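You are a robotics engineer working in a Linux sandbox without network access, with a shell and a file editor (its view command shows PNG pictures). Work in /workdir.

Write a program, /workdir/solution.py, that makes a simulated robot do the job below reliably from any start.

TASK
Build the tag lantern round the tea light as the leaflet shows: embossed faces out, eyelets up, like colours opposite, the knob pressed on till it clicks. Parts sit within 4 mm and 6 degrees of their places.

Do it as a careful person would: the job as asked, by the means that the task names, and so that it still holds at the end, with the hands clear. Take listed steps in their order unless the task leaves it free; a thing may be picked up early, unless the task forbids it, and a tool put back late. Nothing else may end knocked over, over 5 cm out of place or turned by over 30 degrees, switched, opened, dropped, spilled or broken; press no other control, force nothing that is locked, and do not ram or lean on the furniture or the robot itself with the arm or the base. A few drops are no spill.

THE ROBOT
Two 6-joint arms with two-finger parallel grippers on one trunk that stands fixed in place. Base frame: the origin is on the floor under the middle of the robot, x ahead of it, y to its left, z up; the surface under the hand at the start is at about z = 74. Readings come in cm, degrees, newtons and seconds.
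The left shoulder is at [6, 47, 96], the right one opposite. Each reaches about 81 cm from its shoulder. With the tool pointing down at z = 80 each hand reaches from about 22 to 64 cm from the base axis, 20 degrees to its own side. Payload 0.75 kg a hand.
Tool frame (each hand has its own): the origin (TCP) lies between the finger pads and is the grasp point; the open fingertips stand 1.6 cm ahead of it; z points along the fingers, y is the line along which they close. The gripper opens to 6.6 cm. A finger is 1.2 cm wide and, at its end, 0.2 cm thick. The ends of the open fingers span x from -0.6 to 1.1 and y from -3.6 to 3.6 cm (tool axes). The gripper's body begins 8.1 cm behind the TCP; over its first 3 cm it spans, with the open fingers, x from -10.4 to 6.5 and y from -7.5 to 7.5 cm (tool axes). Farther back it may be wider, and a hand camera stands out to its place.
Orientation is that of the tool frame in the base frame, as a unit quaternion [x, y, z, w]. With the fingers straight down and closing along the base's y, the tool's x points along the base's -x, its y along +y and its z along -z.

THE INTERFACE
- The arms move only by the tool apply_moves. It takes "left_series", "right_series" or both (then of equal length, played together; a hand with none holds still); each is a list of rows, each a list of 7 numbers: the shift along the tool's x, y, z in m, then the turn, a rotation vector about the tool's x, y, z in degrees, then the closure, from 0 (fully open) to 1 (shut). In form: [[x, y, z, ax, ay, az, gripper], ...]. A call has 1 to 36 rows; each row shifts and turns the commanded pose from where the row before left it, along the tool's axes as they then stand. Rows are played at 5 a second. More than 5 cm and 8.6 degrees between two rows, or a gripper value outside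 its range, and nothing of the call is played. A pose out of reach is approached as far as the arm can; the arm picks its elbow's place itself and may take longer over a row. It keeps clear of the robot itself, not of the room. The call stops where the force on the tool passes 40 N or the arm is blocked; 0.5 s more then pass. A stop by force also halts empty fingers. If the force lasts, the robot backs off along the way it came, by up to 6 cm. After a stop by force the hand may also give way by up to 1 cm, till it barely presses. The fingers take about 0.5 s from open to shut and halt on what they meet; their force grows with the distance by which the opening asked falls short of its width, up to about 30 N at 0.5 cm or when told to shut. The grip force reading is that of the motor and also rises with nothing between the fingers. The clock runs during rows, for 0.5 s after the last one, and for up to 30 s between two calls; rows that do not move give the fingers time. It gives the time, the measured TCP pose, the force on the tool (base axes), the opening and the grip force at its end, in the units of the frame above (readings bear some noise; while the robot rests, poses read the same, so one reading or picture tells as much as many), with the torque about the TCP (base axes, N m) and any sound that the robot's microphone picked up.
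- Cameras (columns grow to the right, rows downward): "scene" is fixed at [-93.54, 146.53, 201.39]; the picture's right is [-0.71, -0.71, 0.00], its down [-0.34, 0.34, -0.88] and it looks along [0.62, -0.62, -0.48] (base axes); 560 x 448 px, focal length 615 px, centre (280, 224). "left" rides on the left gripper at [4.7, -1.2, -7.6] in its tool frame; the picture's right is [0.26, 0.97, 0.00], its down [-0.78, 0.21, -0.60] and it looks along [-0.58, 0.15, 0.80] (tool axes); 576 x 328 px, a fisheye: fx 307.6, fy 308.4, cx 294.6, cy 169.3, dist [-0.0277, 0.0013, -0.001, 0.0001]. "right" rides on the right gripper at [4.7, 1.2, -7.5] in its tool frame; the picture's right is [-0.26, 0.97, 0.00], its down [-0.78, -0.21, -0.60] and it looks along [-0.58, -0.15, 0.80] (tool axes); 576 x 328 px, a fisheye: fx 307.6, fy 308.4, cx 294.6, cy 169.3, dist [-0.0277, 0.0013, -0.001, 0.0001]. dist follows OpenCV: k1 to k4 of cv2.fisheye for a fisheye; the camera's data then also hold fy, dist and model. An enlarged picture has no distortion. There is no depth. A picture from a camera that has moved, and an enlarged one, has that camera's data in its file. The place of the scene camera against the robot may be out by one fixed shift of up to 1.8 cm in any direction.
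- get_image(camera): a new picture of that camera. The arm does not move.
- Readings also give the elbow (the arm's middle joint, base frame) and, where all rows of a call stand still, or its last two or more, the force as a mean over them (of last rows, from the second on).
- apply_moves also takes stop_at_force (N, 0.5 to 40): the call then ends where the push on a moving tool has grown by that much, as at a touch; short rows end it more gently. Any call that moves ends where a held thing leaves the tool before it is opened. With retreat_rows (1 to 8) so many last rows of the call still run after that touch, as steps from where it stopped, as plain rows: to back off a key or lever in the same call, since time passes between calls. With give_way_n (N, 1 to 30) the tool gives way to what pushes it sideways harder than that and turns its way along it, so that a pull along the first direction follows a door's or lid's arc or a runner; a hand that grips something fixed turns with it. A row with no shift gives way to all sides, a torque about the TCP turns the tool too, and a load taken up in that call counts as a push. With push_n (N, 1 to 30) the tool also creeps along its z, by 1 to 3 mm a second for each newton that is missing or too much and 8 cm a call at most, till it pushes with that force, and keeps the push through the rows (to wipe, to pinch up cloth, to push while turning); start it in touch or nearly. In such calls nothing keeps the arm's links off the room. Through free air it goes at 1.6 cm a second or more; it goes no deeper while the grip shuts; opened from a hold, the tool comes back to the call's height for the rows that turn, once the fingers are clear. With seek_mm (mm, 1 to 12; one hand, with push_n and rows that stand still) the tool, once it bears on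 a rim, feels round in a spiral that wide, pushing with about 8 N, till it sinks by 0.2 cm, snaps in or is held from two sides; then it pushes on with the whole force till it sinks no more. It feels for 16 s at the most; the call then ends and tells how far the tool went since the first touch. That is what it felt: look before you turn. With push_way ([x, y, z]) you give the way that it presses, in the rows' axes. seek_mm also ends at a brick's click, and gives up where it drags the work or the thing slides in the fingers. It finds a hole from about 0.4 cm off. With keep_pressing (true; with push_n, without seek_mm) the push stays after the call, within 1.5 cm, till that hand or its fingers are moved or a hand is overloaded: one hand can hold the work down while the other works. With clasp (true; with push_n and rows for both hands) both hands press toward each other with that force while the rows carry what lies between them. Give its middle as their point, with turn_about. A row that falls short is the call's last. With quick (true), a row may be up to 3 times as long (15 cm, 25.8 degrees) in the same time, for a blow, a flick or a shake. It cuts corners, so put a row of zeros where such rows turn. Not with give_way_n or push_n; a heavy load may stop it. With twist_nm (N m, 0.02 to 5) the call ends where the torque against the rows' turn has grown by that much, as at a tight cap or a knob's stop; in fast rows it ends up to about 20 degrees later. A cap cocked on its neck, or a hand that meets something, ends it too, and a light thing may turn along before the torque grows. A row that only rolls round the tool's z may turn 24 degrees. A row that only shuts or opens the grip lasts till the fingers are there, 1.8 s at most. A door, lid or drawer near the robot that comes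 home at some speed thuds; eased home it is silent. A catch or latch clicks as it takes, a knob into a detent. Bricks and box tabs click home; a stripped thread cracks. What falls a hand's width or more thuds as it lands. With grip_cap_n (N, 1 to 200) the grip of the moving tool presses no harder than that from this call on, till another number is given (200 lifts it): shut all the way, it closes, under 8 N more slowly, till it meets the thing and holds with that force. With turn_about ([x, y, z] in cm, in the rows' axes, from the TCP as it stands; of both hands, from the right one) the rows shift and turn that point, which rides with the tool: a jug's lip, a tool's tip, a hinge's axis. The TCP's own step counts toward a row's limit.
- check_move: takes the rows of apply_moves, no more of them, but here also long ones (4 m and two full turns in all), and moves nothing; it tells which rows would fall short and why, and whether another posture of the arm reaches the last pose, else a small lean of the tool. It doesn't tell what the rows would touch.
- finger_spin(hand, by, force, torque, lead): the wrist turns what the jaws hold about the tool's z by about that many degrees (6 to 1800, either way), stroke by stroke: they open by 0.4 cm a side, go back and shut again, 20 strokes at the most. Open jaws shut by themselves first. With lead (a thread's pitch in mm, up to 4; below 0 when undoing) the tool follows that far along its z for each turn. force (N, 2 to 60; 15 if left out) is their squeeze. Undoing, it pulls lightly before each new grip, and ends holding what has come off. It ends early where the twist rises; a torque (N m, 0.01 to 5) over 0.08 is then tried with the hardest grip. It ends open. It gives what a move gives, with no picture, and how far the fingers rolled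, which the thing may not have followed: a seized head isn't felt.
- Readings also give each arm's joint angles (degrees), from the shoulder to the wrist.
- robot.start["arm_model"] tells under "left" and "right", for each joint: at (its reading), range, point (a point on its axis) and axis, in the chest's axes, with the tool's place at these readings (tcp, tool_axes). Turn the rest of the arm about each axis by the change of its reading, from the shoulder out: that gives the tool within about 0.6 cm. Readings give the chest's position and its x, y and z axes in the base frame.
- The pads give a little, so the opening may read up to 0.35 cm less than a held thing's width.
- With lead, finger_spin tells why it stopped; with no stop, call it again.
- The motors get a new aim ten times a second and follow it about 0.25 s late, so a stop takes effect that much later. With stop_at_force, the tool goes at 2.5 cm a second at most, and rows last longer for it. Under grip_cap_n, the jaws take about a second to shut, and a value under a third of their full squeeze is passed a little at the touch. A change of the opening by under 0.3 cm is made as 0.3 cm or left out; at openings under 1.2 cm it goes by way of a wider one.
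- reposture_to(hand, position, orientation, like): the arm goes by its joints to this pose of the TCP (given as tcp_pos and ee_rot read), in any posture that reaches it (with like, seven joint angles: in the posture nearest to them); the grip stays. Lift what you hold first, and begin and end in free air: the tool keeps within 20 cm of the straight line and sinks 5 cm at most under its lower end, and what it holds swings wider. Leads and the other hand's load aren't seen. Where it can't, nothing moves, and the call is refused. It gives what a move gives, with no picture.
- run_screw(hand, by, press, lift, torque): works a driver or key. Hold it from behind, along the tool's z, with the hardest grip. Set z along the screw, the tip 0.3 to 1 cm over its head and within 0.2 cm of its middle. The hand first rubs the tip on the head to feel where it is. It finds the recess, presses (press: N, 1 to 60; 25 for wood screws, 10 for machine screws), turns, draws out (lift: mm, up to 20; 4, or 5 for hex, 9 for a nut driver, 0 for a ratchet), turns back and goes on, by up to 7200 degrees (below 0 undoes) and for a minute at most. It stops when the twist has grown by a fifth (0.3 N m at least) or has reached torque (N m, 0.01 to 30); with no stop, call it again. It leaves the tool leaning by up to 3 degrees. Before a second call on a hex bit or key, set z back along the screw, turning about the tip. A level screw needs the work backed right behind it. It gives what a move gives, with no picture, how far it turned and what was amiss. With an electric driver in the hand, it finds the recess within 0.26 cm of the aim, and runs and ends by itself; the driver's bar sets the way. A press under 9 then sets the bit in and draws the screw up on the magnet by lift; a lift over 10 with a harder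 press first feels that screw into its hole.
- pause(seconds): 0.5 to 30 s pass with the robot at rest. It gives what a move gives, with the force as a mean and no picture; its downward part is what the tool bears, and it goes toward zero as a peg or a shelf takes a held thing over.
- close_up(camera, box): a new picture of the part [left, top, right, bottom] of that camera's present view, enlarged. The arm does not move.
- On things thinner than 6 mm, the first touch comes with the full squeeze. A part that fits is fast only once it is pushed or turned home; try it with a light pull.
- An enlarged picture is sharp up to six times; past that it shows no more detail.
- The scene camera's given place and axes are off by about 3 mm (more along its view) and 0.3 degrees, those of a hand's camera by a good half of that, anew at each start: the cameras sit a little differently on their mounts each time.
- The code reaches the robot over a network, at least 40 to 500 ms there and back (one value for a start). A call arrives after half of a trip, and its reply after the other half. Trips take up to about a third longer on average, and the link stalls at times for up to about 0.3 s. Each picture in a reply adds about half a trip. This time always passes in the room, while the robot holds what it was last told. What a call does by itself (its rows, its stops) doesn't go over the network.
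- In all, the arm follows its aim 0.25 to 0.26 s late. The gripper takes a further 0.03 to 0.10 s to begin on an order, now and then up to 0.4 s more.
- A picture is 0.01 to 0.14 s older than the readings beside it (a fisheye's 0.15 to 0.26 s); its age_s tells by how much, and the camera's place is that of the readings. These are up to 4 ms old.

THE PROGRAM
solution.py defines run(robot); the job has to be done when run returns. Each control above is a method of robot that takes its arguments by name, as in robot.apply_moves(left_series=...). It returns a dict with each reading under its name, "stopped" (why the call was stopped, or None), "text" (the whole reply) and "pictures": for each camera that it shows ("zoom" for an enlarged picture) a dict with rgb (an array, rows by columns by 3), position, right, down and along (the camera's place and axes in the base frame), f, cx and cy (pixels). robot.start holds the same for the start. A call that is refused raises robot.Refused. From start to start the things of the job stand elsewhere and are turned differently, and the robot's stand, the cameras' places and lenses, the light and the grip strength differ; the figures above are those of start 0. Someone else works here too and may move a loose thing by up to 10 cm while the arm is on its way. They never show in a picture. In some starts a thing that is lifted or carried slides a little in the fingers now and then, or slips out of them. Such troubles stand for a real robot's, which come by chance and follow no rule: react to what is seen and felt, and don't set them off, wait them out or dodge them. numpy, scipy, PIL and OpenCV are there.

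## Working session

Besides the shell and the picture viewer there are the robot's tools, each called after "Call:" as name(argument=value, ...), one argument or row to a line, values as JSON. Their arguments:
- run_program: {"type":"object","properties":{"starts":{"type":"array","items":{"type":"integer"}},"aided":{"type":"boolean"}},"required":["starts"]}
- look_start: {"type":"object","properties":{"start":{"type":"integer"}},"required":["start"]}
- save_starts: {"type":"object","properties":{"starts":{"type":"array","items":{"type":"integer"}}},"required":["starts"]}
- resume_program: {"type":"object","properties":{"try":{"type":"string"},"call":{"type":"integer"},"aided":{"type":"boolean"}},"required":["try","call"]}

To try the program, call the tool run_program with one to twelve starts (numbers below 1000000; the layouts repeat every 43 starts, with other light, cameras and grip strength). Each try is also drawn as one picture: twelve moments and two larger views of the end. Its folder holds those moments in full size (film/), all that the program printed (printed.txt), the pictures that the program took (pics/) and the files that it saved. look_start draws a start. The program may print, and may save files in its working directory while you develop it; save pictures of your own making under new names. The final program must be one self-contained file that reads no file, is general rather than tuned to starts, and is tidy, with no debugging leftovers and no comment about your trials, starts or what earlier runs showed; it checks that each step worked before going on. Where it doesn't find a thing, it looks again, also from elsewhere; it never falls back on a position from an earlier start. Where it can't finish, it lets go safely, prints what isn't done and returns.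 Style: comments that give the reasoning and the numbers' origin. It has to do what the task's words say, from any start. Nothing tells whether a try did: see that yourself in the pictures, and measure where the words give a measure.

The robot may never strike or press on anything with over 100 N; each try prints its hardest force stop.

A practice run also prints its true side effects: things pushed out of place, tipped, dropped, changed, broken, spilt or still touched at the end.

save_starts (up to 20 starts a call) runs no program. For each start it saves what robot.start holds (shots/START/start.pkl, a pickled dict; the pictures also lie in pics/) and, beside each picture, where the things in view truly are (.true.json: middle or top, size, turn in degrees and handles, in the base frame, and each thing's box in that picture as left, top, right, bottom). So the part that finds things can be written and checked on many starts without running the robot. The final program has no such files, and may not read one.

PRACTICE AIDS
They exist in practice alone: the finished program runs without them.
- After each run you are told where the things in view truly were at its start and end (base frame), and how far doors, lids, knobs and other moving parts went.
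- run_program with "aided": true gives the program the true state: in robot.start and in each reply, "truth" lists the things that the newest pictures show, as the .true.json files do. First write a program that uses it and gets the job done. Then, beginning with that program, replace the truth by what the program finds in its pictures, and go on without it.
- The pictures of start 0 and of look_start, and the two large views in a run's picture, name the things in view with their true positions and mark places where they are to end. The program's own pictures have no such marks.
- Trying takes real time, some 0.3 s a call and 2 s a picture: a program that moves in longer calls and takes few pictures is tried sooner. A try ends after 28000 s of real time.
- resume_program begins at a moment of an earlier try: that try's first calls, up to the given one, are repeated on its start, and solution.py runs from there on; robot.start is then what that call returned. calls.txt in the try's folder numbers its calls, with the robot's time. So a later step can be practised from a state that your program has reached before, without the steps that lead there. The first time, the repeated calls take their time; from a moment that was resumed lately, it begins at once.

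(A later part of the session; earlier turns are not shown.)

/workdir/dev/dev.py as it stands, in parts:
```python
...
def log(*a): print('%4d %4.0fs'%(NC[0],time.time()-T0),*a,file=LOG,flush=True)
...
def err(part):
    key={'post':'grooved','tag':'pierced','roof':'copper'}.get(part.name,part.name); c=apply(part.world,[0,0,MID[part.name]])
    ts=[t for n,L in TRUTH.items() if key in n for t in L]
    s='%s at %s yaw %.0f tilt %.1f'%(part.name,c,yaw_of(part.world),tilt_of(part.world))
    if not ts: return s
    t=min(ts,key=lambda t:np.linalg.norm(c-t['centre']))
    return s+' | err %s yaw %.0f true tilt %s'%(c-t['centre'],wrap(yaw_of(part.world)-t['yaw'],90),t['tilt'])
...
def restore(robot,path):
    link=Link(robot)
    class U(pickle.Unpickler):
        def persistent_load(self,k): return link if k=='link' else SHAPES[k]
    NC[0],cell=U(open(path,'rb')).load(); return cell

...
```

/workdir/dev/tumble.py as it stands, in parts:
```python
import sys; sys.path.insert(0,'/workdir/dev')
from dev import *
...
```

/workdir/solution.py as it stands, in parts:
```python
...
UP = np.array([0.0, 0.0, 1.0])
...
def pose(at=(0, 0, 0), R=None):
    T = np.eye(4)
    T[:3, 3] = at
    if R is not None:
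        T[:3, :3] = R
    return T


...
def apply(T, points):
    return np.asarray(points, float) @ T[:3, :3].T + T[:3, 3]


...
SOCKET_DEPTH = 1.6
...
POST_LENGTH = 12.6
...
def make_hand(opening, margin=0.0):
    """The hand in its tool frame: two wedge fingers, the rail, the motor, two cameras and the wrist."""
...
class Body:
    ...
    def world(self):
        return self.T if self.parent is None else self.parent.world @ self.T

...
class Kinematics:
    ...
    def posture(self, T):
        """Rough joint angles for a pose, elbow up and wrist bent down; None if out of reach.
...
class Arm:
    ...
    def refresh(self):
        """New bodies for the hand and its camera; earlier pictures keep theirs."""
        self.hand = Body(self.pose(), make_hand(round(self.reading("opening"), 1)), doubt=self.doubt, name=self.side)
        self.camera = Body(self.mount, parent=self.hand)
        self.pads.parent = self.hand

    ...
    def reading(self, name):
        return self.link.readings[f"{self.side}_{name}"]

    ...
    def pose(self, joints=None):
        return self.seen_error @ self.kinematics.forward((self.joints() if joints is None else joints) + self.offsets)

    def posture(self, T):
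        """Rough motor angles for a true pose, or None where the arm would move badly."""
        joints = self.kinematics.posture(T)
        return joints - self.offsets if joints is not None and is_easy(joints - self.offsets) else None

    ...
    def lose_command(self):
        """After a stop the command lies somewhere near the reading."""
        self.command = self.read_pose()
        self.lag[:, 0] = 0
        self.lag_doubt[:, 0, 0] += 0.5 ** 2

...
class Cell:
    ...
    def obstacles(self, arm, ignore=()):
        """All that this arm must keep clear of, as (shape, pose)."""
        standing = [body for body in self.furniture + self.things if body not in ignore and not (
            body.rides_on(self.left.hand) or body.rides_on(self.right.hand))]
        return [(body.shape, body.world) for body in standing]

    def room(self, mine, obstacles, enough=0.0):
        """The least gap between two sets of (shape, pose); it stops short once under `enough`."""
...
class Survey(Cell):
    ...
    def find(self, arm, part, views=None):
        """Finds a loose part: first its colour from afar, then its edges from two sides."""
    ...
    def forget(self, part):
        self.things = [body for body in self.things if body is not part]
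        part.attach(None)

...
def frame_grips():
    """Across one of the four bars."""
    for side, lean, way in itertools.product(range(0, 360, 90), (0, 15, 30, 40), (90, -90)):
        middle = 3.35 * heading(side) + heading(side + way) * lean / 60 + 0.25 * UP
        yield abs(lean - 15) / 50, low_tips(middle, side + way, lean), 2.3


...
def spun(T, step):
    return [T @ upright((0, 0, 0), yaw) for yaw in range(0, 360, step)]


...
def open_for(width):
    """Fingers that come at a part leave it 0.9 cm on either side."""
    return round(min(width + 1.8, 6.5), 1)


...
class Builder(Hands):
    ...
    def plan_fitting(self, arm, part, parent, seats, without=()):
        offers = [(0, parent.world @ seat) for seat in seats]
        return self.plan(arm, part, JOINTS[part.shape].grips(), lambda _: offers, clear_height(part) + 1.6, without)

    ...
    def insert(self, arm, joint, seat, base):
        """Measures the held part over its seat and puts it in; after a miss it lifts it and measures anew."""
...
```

View /workdir/runs/056_start594/film.png

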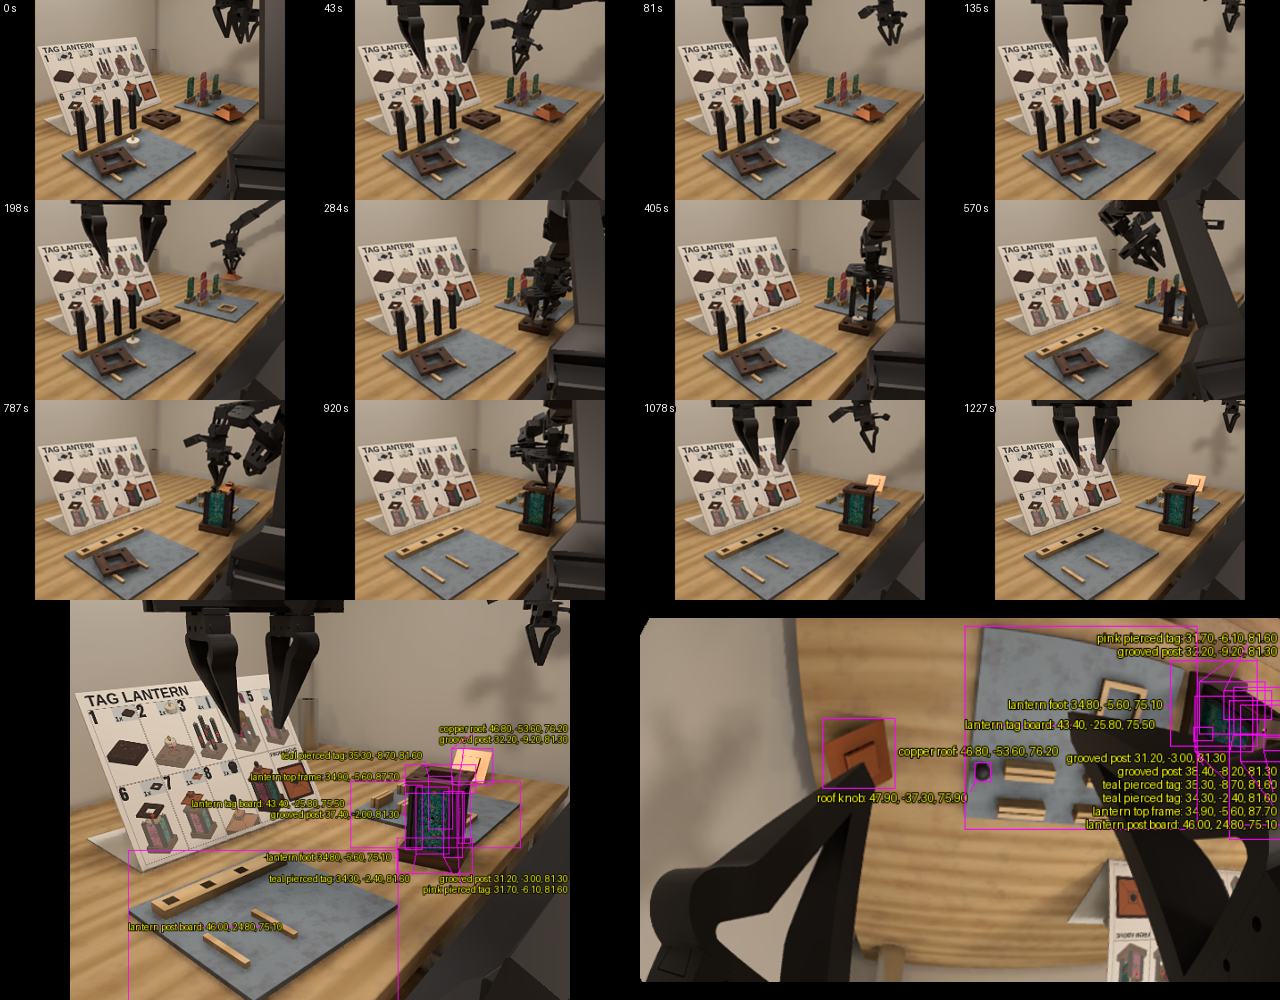

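```bash
cd /workdir && cat src/p20_shapes.py
```

```text
# ======================================================================================
# Shapes: what the parts and the hand look like, as edges to be found in pictures and
# convex solids that hide what lies behind them.
# ======================================================================================

class Shape:
    """Edge samples (point, direction, the normals of both faces) and convex solids."""

    def __init__(self, *colours):
        self.colours = colours  # tests for what lies inside an edge; most parts have just one
        self.samples = np.zeros((0, 16))
        self.solids = []
        self.corners = np.zeros((0, 3))
        self.dots = np.zeros((0, 3))  # along the solids' edges, for measuring gaps

    def edge(self, a, b, n1, n2, smooth=False, inner=False, colour=0, sided=False, step=0.2, margin=0.08):
        """A smooth edge shows only as an outline; behind an inner one lies the part itself;
        a sided one is the rim of its first face, and shows only with that."""
        a, b = np.array(a, float), np.array(b, float)
        length = np.linalg.norm(b - a)
        margin = min(margin, length / 3)
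        count = max(1, int(round((length - 2 * margin) / step)))
        at = margin + (np.arange(count) + 0.5) * (length - 2 * margin) / count
        rest = np.r_[(b - a) / length, unit(np.array([n1, n2], float)).ravel(), smooth, inner, colour, sided]
        rows = np.c_[a + at[:, None] * rest[:3], np.tile(rest, (count, 1))]
        self.samples = np.vstack([self.samples, rows])

    def loop(self, corners, face, hole=False, **options):
        """The rim of a flat face, or of a hole in it; corners run anticlockwise about `face`."""
        for a, b in zip(corners, np.roll(corners, -1, axis=0)):
            self.edge(a, b, face, np.cross(b - a, face) * (-1 if hole else 1), **options)

    def solid(self, points, edges=True, **options):
        hull, dots = ConvexHull(points), [self.dots]
        for i, neighbours in enumerate(hull.neighbors):
            for j in neighbours[neighbours > i]:
                n1, n2 = hull.equations[i, :3], hull.equations[j, :3]
                if n1 @ n2 < 0.9999:
                    a, b = points[np.intersect1d(hull.simplices[i], hull.simplices[j])]
                    dots.append(np.linspace(a, b, min(int(np.linalg.norm(b - a) / 0.7), 24) + 2))
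                    if edges:
                        self.edge(a, b, n1, n2, **{"smooth": n1 @ n2 > 0.75, **options})
        dots = np.vstack(dots)
        self.dots = dots[np.unique(np.round(dots / 0.25), axis=0, return_index=True)[1]]
        self.solids.append(hull_planes(points))
        self.corners = np.vstack([self.corners, points])
        self.low, self.high = self.corners.min(0), self.corners.max(0)
        return self

    def distance(self, points, far=6.0):
        """How near the nearest of the points comes (never overstated; below 0 inside)."""
        points = points[((points > self.low - far) & (points < self.high + far)).all(1)]
        if not len(points):
            return far
        return min(far, *((points @ planes[:, :3].T + planes[:, 3]).max(1).min() for planes in self.solids))

    def hides(self, eye, points):
        """Which of the points the solids hide from the eye (both in the shape's frame)."""
        hidden = np.zeros(len(points), bool)
        if not len(points) or (np.maximum(eye, points.max(0)) < self.low).any() or (
                np.minimum(eye, points.min(0)) > self.high).any():
            return hidden
        way = eye - points
        far = np.linalg.norm(way, axis=1)
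        way = way / far[:, None]
        for planes in self.solids:
            if (planes[:, :3] @ eye + planes[:, 3]).max() < 0:
                continue  # the camera's own housing
            height = points @ planes[:, :3].T + planes[:, 3] + 0.015  # an edge must not hide itself
            rate = way @ planes[:, :3].T
            cross = -height / np.where(np.abs(rate) < 1e-9, 1e-9, rate)
            enter = np.where(rate < 0, cross, 0).max(1).clip(0)
            leave = np.where(rate >= 0, cross, np.inf).min(1)
            hidden |= enter < np.minimum(leave, far)
        return hidden


def gap_between(shape, T, other, U):
    """The gap between two shapes: where convex solids meet, an edge of one enters the other."""
    across = inverse(U) @ T
    corners = apply(across, shape.corners)
    apart = np.maximum(corners.min(0) - other.high, other.low - corners.max(0)).max()
    if apart > 3:
        return apart
    near = other.distance(apply(across, shape.dots))
    return min(near, shape.distance(apply(inverse(across), other.dots)))


def square(half, z, centre=(0, 0)):
    return np.array([[centre[0] + half * x, centre[1] + half * y, z]
                     for x, y in ((1, -1), (1, 1), (-1, 1), (-1, -1))])


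def circle(radius, z, centre=(0, 0), sides=24):
    return round_stack((radius, z), sides=sides) + [centre[0], centre[1], 0]


TABLE_Z = 74.0
BOARD_Z = TABLE_Z + 0.8
FOOT_HEIGHT = 2.2
PITCH = 3.15  # sockets, posts and the frame's holes lie this far from both centre lines
CORNERS = [np.array([x * PITCH, y * PITCH, 0.0]) for x, y in ((1, 1), (-1, 1), (-1, -1), (1, -1))]
SOCKET_DEPTH = 1.6
RECESS_DEPTH = 0.5
POST_LENGTH = 12.6
PIN_LENGTH = 0.8
TAG_WIDTH, TAG_HEIGHT = 5.4, 10.8
FRAME_HEIGHT = 1.0
SPIGOT_DEPTH = 1.0
CUPOLA_TOP = 3.6
FINGER_END = (-0.16, 0.8), (0, 0.28), 1.6  # its span along the tool's x, outward from the pad, and its z


def make_foot():
    """Origin: the middle of the top face."""
    shape = Shape(is_walnut)
    shape.solid(square_stack((5, -FOOT_HEIGHT), (5, 0)), edges=False)
    shape.loop(square(5, 0), UP, margin=0.5, step=0.3)
    shape.loop(square(5, -FOOT_HEIGHT)[::-1], -UP, margin=0.5, step=0.6)
    for corner in CORNERS:
        shape.loop(square(0.825, 0, corner), UP, hole=True, inner=True, margin=0.12)
    shape.loop(circle(2.0, 0, sides=40), UP, hole=True, inner=True, step=0.4)
    return shape


def make_post():
    """Origin: the middle of the lower end. A groove 0.32 wide runs down each face."""
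    shape = Shape(is_black)
    top = POST_LENGTH
    shape.solid(square_stack((0.8, 0), (0.8, top)), edges=False)
    shape.solid(round_stack((0.35, top), (0.35, top + 0.5), (0.15, top + PIN_LENGTH), sides=8), edges=False)
    for k in range(4):
        x, y, _ = turn([0, 0, 90 * k]).T
        shape.edge(0.8 * (x + y), 0.8 * (x + y) + (top - 0.15) * UP, x, y, step=0.3)
        for side in (y, -y):
            lip, mouth = 0.8 * x + 0.16 * side, 0.8 * x + 0.24 * side + top * UP
            shape.edge(lip, lip + (top - 0.3) * UP, x, -side, inner=True, step=0.7)
            shape.edge(lip, 0.8 * (x + side), x, -UP, step=0.08, margin=0.05)
            shape.edge(mouth, 0.8 * (x + side) + top * UP, x, UP, step=0.1, margin=0.04)
            shape.edge(mouth, mouth - 0.35 * x, -side, UP, inner=True, step=0.1, margin=0.04)
    return shape


def make_tag(colour):
    """Origin: the middle of the lower edge; the embossed, coloured face looks along +x."""
    shape = Shape(colour, is_card)
    y, z = TAG_WIDTH / 2, TAG_HEIGHT
    face = np.array([[0.1, y, 0], [0.1, y, z - 0.73], [0.1, y - 0.73, z],
                     [0.1, 0.73 - y, z], [0.1, -y, z - 0.73], [0.1, -y, 0]])
    shape.solid(np.vstack([face, face * [-1, 1, 1]]), edges=False)
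    x = np.array([1.0, 0, 0])
    for a, b in zip(face, np.roll(face, -1, axis=0)):
        # The coloured face counts wherever it shows; the bare back and rim only where they make the outline.
        rim = unit(np.cross(b - a, x))
        shape.edge(a, b, x, rim, sided=True, step=0.25)
        shape.edge(a, b, rim, x, smooth=True, colour=1, sided=True, step=0.25)
        shape.edge(a - 0.2 * x, b - 0.2 * x, rim, -x, smooth=True, colour=1, step=0.25)
    return shape


def make_tea_light():
    """Origin: the middle of the underside."""
    shape = Shape(is_white).solid(round_stack((1.9, 0), (1.9, 1.65), sides=40))
    return shape.solid(round_stack((0.3, 1.65), (0.42, 2.3), (0.05, 3.6), sides=8), edges=False)


def make_frame():
    """Origin: the middle of the underside."""
    shape = Shape(is_walnut)
    for k in range(4):
        shape.solid(box_corners((2.2, 4.5), (-4.5, 4.5), (0, FRAME_HEIGHT)) @ turn([0, 0, 90 * k]), edges=False)
    for z, way in ((FRAME_HEIGHT, 1), (0, -1)):
        shape.loop(square(4.5, z)[::way], way * UP, step=0.3)
        shape.loop(square(2.2, z)[::way], way * UP, hole=True, inner=True, step=0.3)
    for corner in CORNERS:
        shape.loop(circle(0.4, FRAME_HEIGHT, corner, sides=12), UP, hole=True, inner=True)
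    return shape


def make_roof():
    """Origin: the middle of the eaves' underside; below it the spigot, above the cupola and its pin."""
    shape = Shape(is_copper)
    shape.solid(square_stack((4.3, 0), (4.3, 0.2), (1.47, 1.97)), step=0.3)
    shape.solid(square_stack((1.49, 1.96), (1.49, CUPOLA_TOP - 0.2), (1.3, CUPOLA_TOP)), inner=True, step=0.15)
    shape.solid(round_stack((0.3, 0), (0.3, 0.6), (0.17, PIN_LENGTH), sides=12) + CUPOLA_TOP * UP, inner=True)
    return shape.solid(square_stack((2.1, -SPIGOT_DEPTH), (2.1, 0)), edges=False)


def make_knob():
    """Origin: the middle; the hole is in the flange, at the lower end."""
    shape = Shape(is_black).solid(round_stack((0.8, -1.1), (0.8, -0.9), (0.66, -0.7), sides=20), step=0.15)
    shape.loop(circle(0.3, -1.1, sides=12)[::-1], -UP, hole=True, inner=True)
    ball = (0.66, -0.7), (1.0, -0.2), (1.0, 0.6), (0.65, 1.0), (0.02, 1.1)
    return shape.solid(round_stack(*ball, sides=20), smooth=True, step=0.15)


def finger_section(x, y, z, opening, side):
    return box_corners(x, (side * (opening / 2 + y[0]), side * (opening / 2 + y[1])), (z,))


def make_fingertips(opening):
    """The fingers' last 3 cm in the tool frame, whose outline the hand's own camera sees."""
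    shape = Shape(is_black)
    for side in (1, -1):
        root = finger_section((-1.24, 1.42), (0.29, 1.5), -1.4, opening, side)
        shape.solid(np.vstack([finger_section(*FINGER_END, opening, side), root]), smooth=True, step=0.08)
    shape.samples = shape.samples[shape.samples[:, 2] > -1.3]
    return shape


@functools.lru_cache(None)
def make_hand(opening, margin=0.0):
    """The hand in its tool frame: two wedge fingers, the rail, the motor, two cameras and the wrist."""
    shape = Shape()
    m = margin
    sections = (FINGER_END, ((-2.8, 2.8), (0.35, 2.2), -4.0), ((-2.8, 2.8), (0.45, 2.7), -5.5),
                ((-2.1, 2.1), (0.45, 2.7), -8.1))
    for side in (1, -1):
        shape.solid(np.vstack([finger_section(np.add(x, (-m, m)), np.add(y, (-m, m)), z + m * (z > 0), opening, side)
                               for x, y, z in sections]), edges=False)
    for x, y, z in (((-2.2, 2.2), (-7.5, 7.5), (-10.8, -8.1)), ((-3.6, 3.6), (-4.5, 4.5), (-11.0, -10.2)),
                    ((-4.2, 2.2), (-3.0, 3.0), (-20.0, -10.2)), ((-13.5, -4.0), (-2.4, 2.4), (-15.0, -9.4)),
                    ((2.2, 6.5), (-2.4, 2.4), (-10.6, -8.1)), ((-4.2, 4.2), (-4.2, 4.2), (-23.0, -17.0))):
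        shape.solid(box_corners(*[(low - m, high + m) for low, high in (x, y, z)]), edges=False)
    return shape


def make_blocks(*boxes):
    """An obstacle made of boxes, each given by its ranges in x, y and z."""
    shape = Shape()
    for box in boxes:
        shape.solid(box_corners(*box), edges=False)
    return shape


# The boards' origins are the middles of their top faces, x pointing away from the robot.
SLAB = (-13, 13), (-13, 13), (TABLE_Z - BOARD_Z, 0)
POST_PLACES = [(8.5, y) for y in (-9, -3, 3, 9)]
TAG_PLACES = [(x, y) for x in (4, 10) for y in (-5.5, 5.5)]
POST_BOARD = make_blocks(SLAB, ((6.7, 10.3), (-10.9, 10.9), (0, 1.4)),
                         *[((-8.5, -0.5), (y - 0.5, y + 0.5), (0, 0.8)) for y in (2.3, 9.9)])
TAG_BOARD = make_blocks(SLAB, ((-9.5, -3.4), (1.4, 7.5), (0, 1.0)),
                        *[((x - 1, x + 1), (y - 3.2, y + 3.2), (0, 2.2)) for x, y in TAG_PLACES])
FOREARM = make_blocks(((-3.2, 3.2), (-3.2, 3.2), (-3, 33)))
FOOT, POST, TEA_LIGHT, FRAME, ROOF = make_foot(), make_post(), make_tea_light(), make_frame(), make_roof()
PINK_TAG, TEAL_TAG, KNOB = make_tag(is_pink), make_tag(is_teal), make_knob()
```

```bash
cd /workdir && cat dev/load.py dev/ed.py; cat > dev/r619.py <<'EOF'
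import sys; sys.path.insert(0,'/workdir/dev')
from dev import *
def run(robot):
    try:
        c=restore(robot,'/workdir/runs/057_start619/cp_10.pkl')
        for arm in (c.left,c.right): arm.lose_command(); arm.seen_error=np.eye(4); arm.closure=1-arm.reading('opening')/6.55; arm.refresh()
        c.forget(c.frame); c.find(c.left,c.frame); part=c.frame
        log('#### lowest corner',apply(part.world,part.shape.corners)[:,2].min(),err(part))
        obs=c.obstacles(c.left,[part])
        log('gaps',sorted(round(c.room([(make_hand(open_for(w)),part.world@g)],obs,-9),2) for _,g,w in frame_grips() if c.left.posture(part.world@g) is not None))
        seats=spun(pose((POST_LENGTH - SOCKET_DEPTH) * UP), 90)
        log('plan',c.plan_fitting(c.left,part,c.foot,seats) is not None)
    except Exception: log(traceback.format_exc())
EOF
cp dev/r619.py solution.py
```

```text
import glob,pickle,sys,time
for _f in sorted(glob.glob('/workdir/src/p*.py')): exec(compile(open(_f).read(),_f,'exec'))
np.set_printoptions(precision=2,suppress=True,linewidth=170)
def overlay(view,bodies,gamma=.7,hand=False):
    im=(np.clip(view.rgb[:,:,::-1]/255,0,1)**gamma*255).astype('u1').copy()
    for b in bodies:
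        e=Edges(view,b,bodies,[],most=600)
        if not e.count: continue
        m,w=nearest_edge(e,3)
        for u,mm,ww in zip(e.pixels,m,w):
            col=(0,255,0) if abs(mm)<1.6 and ww>.25 else (0,0,255)
            cv2.circle(im,(int((u[0]-.5)*16),int((u[1]-.5)*16)),13,col,-1,cv2.LINE_AA,4)
    if hand:
        for b in view.blockers:
            for c in (b.shape.corners[:32],b.shape.corners[32:64]) if len(b.shape.corners)>100 and b.name in('left','right') else ():
                P=apply(b.world,c); H=ConvexHull(c)
                S=np.vstack([P[s[i]]+np.linspace(0,1,30)[:,None]*(P[s[(i+1)%3]]-P[s[i]]) for s in H.simplices for i in range(3)])
                S=S[(S-view.camera.at)@view.camera.world[:3,2]>.3]
                for u in view.project(S):
                    if abs(u).max()<2000: cv2.circle(im,(int(u[0]),int(u[1])),1,(255,255,0),-1)
    return im
def sheet(ims,cols=3,sc=1.,out='/tmp/a.png',names=None):
    ims=[cv2.resize(i,None,fx=sc,fy=sc,interpolation=cv2.INTER_AREA if sc<1 else cv2.INTER_CUBIC) if sc!=1 else i for i in ims]
    h=max(i.shape[0] for i in ims); w=max(i.shape[1] for i in ims); rows=(len(ims)+cols-1)//cols
    M=np.zeros((rows*h,cols*w,3),np.uint8)
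    for k,i in enumerate(ims):
        r,c=divmod(k,cols); M[r*h:r*h+i.shape[0],c*w:c*w+i.shape[1]]=i
        cv2.putText(M,str(names[k] if names else k),(c*w+3,r*h+13),0,0.45,(0,255,255),1)
    cv2.imwrite(out,M)
def campose(p): return pose(p['position'],np.array([p['right'],p['down'],p['along']]).T)
def sub(f,a,b,n=1):
    f='/workdir/src/'+f if '/' not in f else f
    s=open(f).read(); assert s.count(a)>=1,(f,a); assert n==0 or s.count(a)==1,('many',f,a); open(f,'w').write(s.replace(a,b))
def cut(f,a,b,new):
    f='/workdir/src/'+f; s=open(f).read(); i=s.index(a); j=s.index(b,i) if b else len(s); open(f,'w').write(s[:i]+new+s[j:])
```

Call:
resume_program(
  try="056_start619",
  call=554,
  aided=true,
)

```text
start 619: the program ran to its end; ended at 869 s after 14 calls; force stops 0; side effects: none; picture: runs/058_start619/film.png
truly, at the start (base frame, cm): lantern foot middle [53.3, -3.3, 75.1], turned -138.0 degrees; battery tea light middle [34.7, 16.4, 76.6], turned -161.0 degrees; grooved post middle [57.0, 28.0, 81.5], turned -94.0 degrees; grooved post middle [56.6, 22.0, 81.5], turned -94.0 degrees; grooved post middle [56.1, 16.0, 81.5], turned -94.0 degrees; grooved post middle [55.7, 10.1, 81.5], turned -94.0 degrees; pink pierced tag middle [47.6, -27.5, 80.2], turned -89.0 degrees; teal pierced tag middle [47.8, -38.5, 80.2], turned -89.0 degrees; pink pierced tag middle [53.8, -38.3, 80.2], turned -89.0 degrees; teal pierced tag middle [53.6, -27.3, 80.2], turned -89.0 degrees; lantern top frame middle [41.8, 31.9, 75.8], turned 30.0 degrees; copper roof middle [36.8, -46.1, 77.4], turned 138.0 degrees; roof knob middle [44.1, -36.1, 75.9], turned -70.0 degrees; lantern tag board middle [43.7, -33.0, 75.5], turned -89.0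 degrees; lantern post board middle [47.9, 19.7, 75.1], turned -94.0 degrees
truly, at the end (base frame, cm): lantern foot middle [35.0, -6.2, 75.1], turned -169.0 degrees; grooved post middle [31.3, -3.6, 81.3], turned -169.0 degrees; grooved post middle [37.5, -2.5, 81.3], turned -169.0 degrees; grooved post middle [32.5, -9.8, 81.3], turned -169.0 degrees; grooved post middle [38.7, -8.7, 81.3], turned -170.0 degrees; pink pierced tag middle [38.1, -5.5, 81.6], turned 102.0 degrees; teal pierced tag middle [35.6, -9.3, 81.6], turned 10.0 degrees; pink pierced tag middle [31.9, -6.8, 81.6], turned -79.0 degrees; teal pierced tag middle [34.4, -3.1, 81.6], turned -169.0 degrees; lantern top frame middle [44.4, 41.0, 74.5], turned 25.0 degrees; copper roof middle [36.7, -46.1, 77.4], turned 138.0 degrees; lantern tag board middle [43.6, -33.0, 75.5], turned -89.0 degrees; lantern post board middle [47.6, 19.7, 75.1], turned -94.0 degrees
```

```bash
cd /workdir && cp solution_056.py solution.py; cat runs/058_start619/log.txt | cut -c1-250; cat src/p10_geometry.py
```

```text
 550  382s   examine frame 6 [43.5 40.5] share 1.00
 552  386s inspect True [  0.97 520.  ] frame at [44.11 41.17 74.41] yaw 25 tilt 0.3 | err [-0.29  0.17 -0.09] yaw 0 true tilt 0
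 552  386s #### lowest corner 73.87640523259319 frame at [44.11 41.17 74.41] yaw 25 tilt 0.3 | err [-0.29  0.17 -0.09] yaw 0 true tilt 0
 552  386s gaps [np.float64(-0.58), np.float64(0.13), np.float64(0.13), np.float64(0.13), np.float64(0.13), np.float64(0.13), np.float64(0.13), np.float64(0.13), np.float64(0.13), np.float64(0.14), np.float64(0.14), np.float64(0.15), np.float64(0.15)
 552  386s plan NONE frame
 552  386s plan False
import collections
import contextlib
import functools
import itertools

import cv2
import numpy as np
from scipy.optimize import least_squares
from scipy.spatial import ConvexHull
from scipy.spatial.transform import Rotation

# ======================================================================================
# Geometry. Lengths are in cm and angles in degrees; a pose is a 4 x 4 matrix.
# ======================================================================================

UP = np.array([0.0, 0.0, 1.0])
DOWN = np.diag([-1.0, 1.0, -1.0])  # the tool's axes with the fingers straight down
RAD = np.pi / 180


def turn(vector):
    """The rotation matrix of a rotation vector."""
    return cv2.Rodrigues(np.asarray(vector, float) * RAD)[0]


def turn_of(R):
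    return Rotation.from_matrix(R[:3, :3]).as_rotvec() / RAD


def pose(at=(0, 0, 0), R=None):
    T = np.eye(4)
    T[:3, 3] = at
    if R is not None:
        T[:3, :3] = R
    return T


def rigid(at, axes):
    """A pose from axes that rounding has left not quite square."""
    return pose(at, Rotation.from_matrix(np.transpose(axes)).as_matrix())


def upright(at, yaw=0.0):
    return pose(at, turn([0, 0, yaw]))


def inverse(T):
    return pose(-T[:3, :3].T @ T[:3, 3], T[:3, :3].T)


def apply(T, points):
    return np.asarray(points, float) @ T[:3, :3].T + T[:3, 3]


def shifted(T, by):
    """T moved along the base's axes."""
    return pose(T[:3, 3] + by, T[:3, :3])


def twist(six):
    return pose(six[:3], turn(six[3:]))


def difference(A, B):
    """Shift and turn that lead from pose B to pose A, in the base's axes."""
    return np.r_[A[:3, 3] - B[:3, 3], turn_of(A[:3, :3] @ B[:3, :3].T)]


def between(A, B, part):
    """The pose that lies that part of the way from A to B."""
    way = part * difference(B, A)
    return pose(A[:3, 3] + way[:3], turn(way[3:]) @ A[:3, :3])


def unit(v):
    return v / np.maximum(np.linalg.norm(v, axis=-1, keepdims=True), 1e-12)


def yaw_of(T):
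    return np.arctan2(T[1, 0], T[0, 0]) / RAD


def tilt_of(T):
    return np.arccos(np.clip(T[2, 2], -1, 1)) / RAD


def bearing(v):
    return np.arctan2(v[1], v[0]) / RAD


def heading(angle):
    return np.array([np.cos(angle * RAD), np.sin(angle * RAD), 0.0])


def wrap(angle, period=360.0):
    return (angle + period / 2) % period - period / 2


def tool(at, toward=0.0, lean=0.0, roll=0.0):
    """A tool pose: the fingers point down, leaning `toward` a compass direction."""
    return pose(at, turn([0, 0, toward]) @ turn([0, -lean, 0]) @ DOWN @ turn([0, 0, roll]))


def box_corners(x, y, z):
    return np.array(list(itertools.product(x, y, z)), float)


def square_stack(*levels):
    """Corners of squares about the z axis, given as (half width, z)."""
    return np.vstack([box_corners((-h, h), (-h, h), (z,)) for h, z in levels])


def round_stack(*levels, sides=32):
    """Points on circles about the z axis, given as (radius, z)."""
    a = np.arange(sides) * 2 * np.pi / sides
    return np.vstack([np.c_[r * np.cos(a), r * np.sin(a), np.full(sides, z)] for r, z in levels])


def hull_planes(points):
    """The planes (normal, offset) of a convex hull; inside is where all are negative."""
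    planes = ConvexHull(points).equations
    return planes[np.unique(np.round(planes, 4) + 0.0, axis=0, return_index=True)[1]]
```

```bash
cd /workdir && for f in $(grep -l "left the tool" runs/*/moves.txt); do d=$(dirname $f); for n in $(grep "left the tool" $f | awk '{print $1}'); do echo "$(basename $d) $(grep "^$n apply" $f | sed 's/ q .*op/ op/' | cut -c1-75) | $(awk -v n=$n '$1>=n && /RECOVER/{print $5,$7,$8,$9,$10,$11,$12,$13,$14,$15,$16,$17,$18; exit}' $d/log.txt | grep -o "^[a-z]*\|'[a-z_]*:" | tr -d "':" | tr '\n' ' ' | cut -c1-70) | $(awk -v n=$n '$1>=n && /inspect True/{print; exit}' $d/log.txt | grep -o "at \[[^]]*\].*tilt [0-9.]* |" | cut -c1-50)"; done; done 2>/dev/null | tail -50
```

```text
026_start1 597 apply_moves left 36 {} t 1080.2 [50.37, 31.52, 85.58] opped in row 6 (l |  | 
036_start29 674 apply_moves left 2 {} t 1060.1 [43.36, 27.84, 79.84] opped in row 2 (le | frame keep_trying place lift line  | at [40.82 26.63 75.79] yaw 18 tilt 13.8 |
036_start29 774 apply_moves right 5 {} t 1240.4 [32.2, -26.59, 82.54] opped in row 5 (r | roof keep_trying place lift line  | at [ 32.67 -26.79  77.35] yaw 93 tilt 1.8 |
036_start88 67 apply_moves right 5 {} t 149.1 [34.22, -15.25, 82.46] opped in row 5 (ri | roof keep_trying lay_anew lift line  | at [ 33.83 -16.23  77.3 ] yaw 73 tilt 1.7 |
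037_start109 742 apply_moves right 5 {} t 1222.2 [33.8, -35.79, 82.21] opped in row 5 (r | roof keep_trying place lift line  | at [ 33.41 -35.14  77.19] yaw 1 tilt 0.5 |
039_start93 714 apply_moves left 34 {} t 1171.1 [37.07, 0.34, 92.14] opped in row 28 (l | frame keep_trying place insert travel  | at [51.05  6.45 74.46] yaw 71 tilt 0.3 |
042_start268 623 apply_moves left 5 {} t 955.6 [38.87, 36.77, 79.84] opped in row 5 (lef | frame keep_trying place lift line  | at [41.25 37.   75.65] yaw 23 tilt 12.0 |
045_start315 598 apply_moves right 5 {} t 938.5 [30.69, -33.93, 82.24] opped in row 5 (r | roof keep_trying place lift line  | at [ 29.27 -32.72  76.41] yaw -3 tilt 0.4 |
048_start403 589 apply_moves left 5 {} t 906.2 [33.46, -7.57, 90.28] opped in row 3 (lef | knob keep_trying place take  | at [ 50.8  -30.06  76.09] yaw 1 tilt 0.7 |
051_start431 519 apply_moves left 36 {} t 871.0 [35.86, -5.56, 96.72] opped in row 26 (l | frame keep_trying place insert travel  | at [64.66 -4.29 74.39] yaw 55 tilt 0.3 |
051_start458 658 apply_moves right 32 {} t 1126.5 [42.3, -22.75, 94.59] opped in row 15  | roof keep_trying place insert travel  | at [ 42.03 -27.06  77.42] yaw 63 tilt 2.7 |
```

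```bash
cd /workdir && cat src/p30_vision.py
```

```text
# ======================================================================================
# Vision: poses are found by laying the shapes' edges on the edges in the pictures.
# ======================================================================================

class Body:
    """A frame with an uncertain pose against its parent (the base if there is none).

    `doubt` is the spread of that pose along and about its own axes."""

    def __init__(self, T, shape=None, parent=None, doubt=(0,) * 6, name=""):
        self.T, self.shape, self.parent, self.name = T, shape, parent, name
        self.doubt = np.array(doubt, float)

    @property
    def world(self):
        return self.T if self.parent is None else self.parent.world @ self.T

    @property
    def at(self):
        return self.world[:3, 3]

    @property
    def middle(self):
        return apply(self.world, (self.shape.low + self.shape.high) / 2)

    def attach(self, parent):
        """Changes the parent and leaves the body where it is."""
        self.T, self.parent = self.world if parent is None else inverse(parent.world) @ self.world, parent

    def rides_on(self, other):
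        return self is other or (self.parent is not None and self.parent.rides_on(other))


def put(bodies, poses):
    for body, T in zip(bodies, poses):
        body.T = T


def best_of(body, starts, attempt):
    """Makes an attempt at fitting a body from each start; keeps the pose that it rates best, and tells that rating."""
    tries = []
    for start in starts:
        body.T = start
        tries.append((attempt(), body.T))
    rating, body.T = max(tries, key=lambda tried: tried[0])
    return rating


class View:
    """A picture, the camera that took it, and the bodies that may stand in its way."""

    def __init__(self, picture, camera, blockers=(), gain=1.0):
        self.lens = {key: value for key, value in picture.items() if key != "rgb"}
        self.rgb = picture["rgb"].astype(np.float32) * np.float32(gain)
        self.soft = cv2.GaussianBlur(self.rgb, (0, 0), 0.9)
        self.camera, self.blockers = camera, list(blockers)
        self.size = np.array(self.rgb.shape[1::-1])

    def project(self, points):
        return project(self.lens, apply(inverse(self.camera.world), points))

    def sees(self, points, bodies=(), border=3):
        eye = self.camera.world
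        pixels = self.project(points)
        seen = ((pixels > border) & (pixels < self.size - border)).all(1) & ((points - eye[:3, 3]) @ eye[:3, 2] > 1)
        blockers = [(body.shape, body.world) for body in dict.fromkeys([*bodies, *self.blockers])]
        seen[seen] = in_sight(eye[:3, 3], points[seen], blockers)
        return seen

    def colours(self, pixels):
        grid = (np.asarray(pixels) - 0.5).astype(np.float32)
        flat = grid.reshape(len(grid), -1, 2)
        taken = cv2.remap(self.soft, flat[..., 0], flat[..., 1], cv2.INTER_LINEAR, borderMode=cv2.BORDER_REPLICATE)
        return taken.reshape(grid.shape[:-1] + (3,))


def in_sight(eye, points, blockers):
    """Which of the points the eye sees past the blockers, given as (shape, pose)."""
    seen = np.ones(len(points), bool)
    for shape, T in blockers:
        back = inverse(T)
        seen[seen] = ~shape.hides(apply(back, eye), apply(back, points[seen]))
    return seen


def project(lens, points):
    """Pixels of points that are given in the camera's axes."""
    if "dist" in lens:
        radius = np.maximum(np.linalg.norm(points[..., :2], axis=-1), 1e-9)
        angle = np.arctan2(radius, points[..., 2])
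        bend = sum(k * np.minimum(angle, 1.6) ** (2 * i + 2) for i, k in enumerate(lens["dist"]))
        scale = angle * (1 + bend) / radius
    else:
        scale = 1 / np.maximum(points[..., 2], 1e-3)
    return points[..., :2] * scale[..., None] * [lens["f"], lens.get("fy", lens["f"])] + [lens["cx"], lens["cy"]]


class Edges:
    """The edge samples of one body that one view shows, and how they move with the free poses."""

    def __init__(self, view, body, others, free, most=260):
        T, eye = body.world, view.camera.at
        rows = body.shape.samples
        sight = unit(apply(inverse(T), eye) - rows[:, :3])
        facing = np.c_[(sight * rows[:, 6:9]).sum(1), (sight * rows[:, 9:12]).sum(1)]
        smooth, inner, _, sided = rows[:, 12:].T > 0
        outline = facing.min(1) < 0
        keep = np.where(sided, facing[:, 0], facing.max(1)) > 0
        keep &= (outline | ~smooth) & (np.abs((sight * rows[:, 3:6]).sum(1)) < 0.995)
        keep[keep] = view.sees(apply(T, rows[keep, :3]), others)
        index = np.flatnonzero(keep)
        if len(index) > most:
            index = index[np.linspace(0, len(index) - 1, most).astype(int)]
        rows = rows[index]
        self.view, self.body, self.count = view, body, len(index)
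        self.outer = ((outline | sided) & ~inner)[index]
        self.colour = rows[:, 14].astype(int)
        self.mirrors = (sided & (facing[:, 0] < 0.35))[index]  # a glossy face, seen at a grazing angle
        self.points = points = apply(T, rows[:, :3])
        self.pixels = view.project(points)
        slope = np.stack([view.project(points + 0.01 * axis) - self.pixels for axis in np.eye(3)], -1) / 0.01
        self.tangent = unit(np.einsum("nij,nj->ni", slope, rows[:, 3:6] @ T[:3, :3].T))
        normal = self.tangent[:, ::-1] * [1, -1]
        pull = np.einsum("ni,nij->nj", normal, slope)
        away = (rows[:, 6:9] * ~sided[index, None] + rows[:, 9:12]) @ T[:3, :3].T
        outward = np.where((pull * away).sum(1) < 0, -1, 1)[:, None]
        self.normal, pull = normal * outward, pull * outward
        self.swell = np.linalg.norm(pull, axis=1) * self.outer  # pixels for each cm that the outline grows
        columns = []
        for node in free:
            W = node.world
            sign = int(body.rides_on(node)) - int(view.camera.rides_on(node))
            columns += [sign * pull @ W[:3, :3], sign * RAD * np.cross(points - W[:3, 3], pull) @ W[:3, :3]]
        self.jacobian = np.hstack(columns) if columns else np.zeros((self.count, 0))

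    def scan(self, reach):
        """Edge strength (0 to 1) and colour gradient at each pixel step across the samples."""
        steps = np.arange(-reach - 3, reach + 4)
        across = self.pixels[:, None] + steps[None, :, None] * self.normal[:, None]
        # Averaging along the edge calms the camera's grain and the parts' textures.
        rgb = sum(self.view.colours(across + k * self.tangent[:, None]) for k in (-4, -2, 0, 2, 4)) / 5
        gradient = np.linalg.norm(rgb[:, 4:-2] - rgb[:, 2:-4], axis=-1)
        # A step counts in proportion to the brightness there, so dark parts get their due.
        contrast = gradient / (rgb[:, 3:-3].mean(-1) + 25)
        strength = contrast ** 2 / (contrast ** 2 + 0.11 ** 2)
        own = np.choose(self.colour[:, None], [test(rgb) for test in self.body.shape.colours])
        own = np.maximum(own, 0.8 * self.mirrors[:, None])
        inside, outside = own[:, :-6], own[:, 6:]
        fits = np.where(self.outer[:, None], inside * (1 - 0.35 * outside), 0.3 + 0.7 * np.maximum(inside, outside))
        return strength * fits, gradient


class Fit:
    """Moves the free bodies, within their doubt, until the targets' edges lie on the pictures'."""

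    def __init__(self, views, targets, free):
        self.views, self.targets, self.free = views, targets, free
        self.start = [node.T for node in free]
        self.spread = np.maximum(np.concatenate([node.doubt for node in free]), 1e-4)
        self.random = np.random.default_rng(0)

    def edges(self):
        found = [Edges(view, body, self.targets, self.free) for view in self.views for body in self.targets]
        return [edges for edges in found if edges.count]

    def offset(self):
        """How far the free bodies have gone from their starts, in units of their doubt."""
        gone = [inverse(start) @ node.T for start, node in zip(self.start, self.free)]
        return np.concatenate([np.r_[T[:3, 3], turn_of(T)] for T in gone]) / self.spread

    def move(self, step):
        for node, six in zip(self.free, (step * self.spread).reshape(-1, 6)):
            node.T = node.T @ twist(six)

    def search(self, scale=1.0):
        """A random search that narrows round by round; edges are blurred to match its width."""
        groups = self.edges()
        if not groups:
            return self
        J = np.vstack([edges.jacobian for edges in groups]) * self.spread
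        reach = int(np.clip(2.8 * scale * np.percentile(np.linalg.norm(J, axis=1), 85), 6, 110))
        strength = np.vstack([edges.scan(reach)[0] for edges in groups]).astype(np.float32)
        rows, gone = np.arange(len(J))[None] * strength.shape[1], self.offset()
        # The few samples that alone tell of some direction count more than the many that say the same.
        weight = np.sqrt((J @ np.linalg.inv(J.T @ J + 4 * np.eye(len(gone))) * J).sum(1) + 1e-9)
        weight = (weight / weight.sum()).astype(np.float32)
        tries = self.random.normal(size=(1500, len(gone))) * scale * 1.2
        tries[0] = 0
        blur = reach / 9
        while True:
            table = cv2.dilate(strength, np.ones((1, 2 * int(blur / 2) + 1), np.uint8))
            table = cv2.GaussianBlur(table, (2 * int(2 * blur) + 1, 1), blur * 0.7)
            table -= 0.6 * cv2.blur(table, (2 * int(4 * blur) + 1, 1))  # busy texture is no edge
            table[:, [0, -1]] = 0
            moved = tries.astype(np.float32) @ J.T.astype(np.float32)
            taken = table.ravel()[rows + np.clip(moved + (reach + 0.5), 0, 2 * reach).astype(np.int32)]
            worth = taken @ weight - 0.0015 * ((tries + gone) ** 2).sum(1)
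            best = tries[np.argsort(-worth)[:40]]
            if blur < 1.3:
                break
            # New tries scatter round the best ones by about the blur, in every direction that shows.
            scatter = np.linalg.inv(J.T @ J / len(J) / (0.6 * blur) ** 2 + np.eye(len(gone)) / (0.5 * scale) ** 2)
            noise = self.random.normal(size=(760, len(gone))) @ np.linalg.cholesky(scatter).T
            tries = np.vstack([best, best[(self.random.random(760) ** 2 * 40).astype(int)] + noise])
            blur *= 0.68
        self.move(best[0])
        return self

    def polish(self, reaches=(6, 4, 3)):
        """Robust least squares on the nearest strong edge of each sample."""
        for reach in reaches:
            groups = self.edges()
            if not groups:
                break
            J = np.vstack([edges.jacobian for edges in groups]) * self.spread
            # Blur makes a part look some 0.2 mm larger or smaller; on a small one that would pass for distance.
            J = np.c_[J, np.vstack([0.02 * np.outer(edges.swell, [edges.body is body for body in self.targets])
                                    for edges in groups])]
            miss, weight = (np.concatenate(part) for part in zip(*(nearest_edge(edges, reach) for edges in groups)))
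            step, gone = np.zeros(J.shape[1]), np.r_[self.offset(), np.zeros(len(self.targets))]
            for _ in range(5):
                # Neighbouring samples err alike, so each counts as if it were good to 2 pixels only.
                w = weight / (1 + ((miss - J @ step) / (0.25 * reach)) ** 2) / 2.0 ** 2
                information = J.T @ (J * w[:, None]) + np.eye(len(step))
                step = np.linalg.solve(information, J.T @ (w * miss) - gone)
            self.move(step[:len(self.spread)])
        return self

    def run(self):
        return self.search(1.0).search(0.3).polish()

    def support(self, body=None):
        """The share of the samples in sight that lie on an edge, and how many are in sight."""
        groups = [edges for edges in self.edges() if body in (None, edges.body)]
        if not groups:
            return 0.0, 0
        miss, weight = (np.concatenate(part) for part in zip(*(nearest_edge(edges, 3) for edges in groups)))
        return float(np.mean(ramp(weight, 0.1, 0.4) * (np.abs(miss) < 1.6))), len(miss)

    def merit(self, few, enough):
        """That share, marked down when less than `enough` samples are in sight: `few` may fit by chance."""
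        share, count = self.support()
        return share * ramp(count, few, enough)


def nearest_edge(edges, reach):
    """For each sample: how many pixels outward the best edge lies, and how strong it is."""
    strength, gradient = edges.scan(reach + 1)
    before, here, after = gradient[:, :-2], gradient[:, 1:-1], gradient[:, 2:]
    steps = np.arange(-reach, reach + 1)
    worth = strength[:, 1:-1] * ((here >= before) & (here > after)) * np.exp(-0.5 * (steps / reach) ** 2)
    row, best = np.arange(len(worth)), worth.argmax(1)
    a, b, c = before[row, best], here[row, best], after[row, best]
    return steps[best] + np.clip(0.5 * (a - c) / np.minimum(a - 2 * b + c, -1e-6), -0.5, 0.5), worth[row, best]
```

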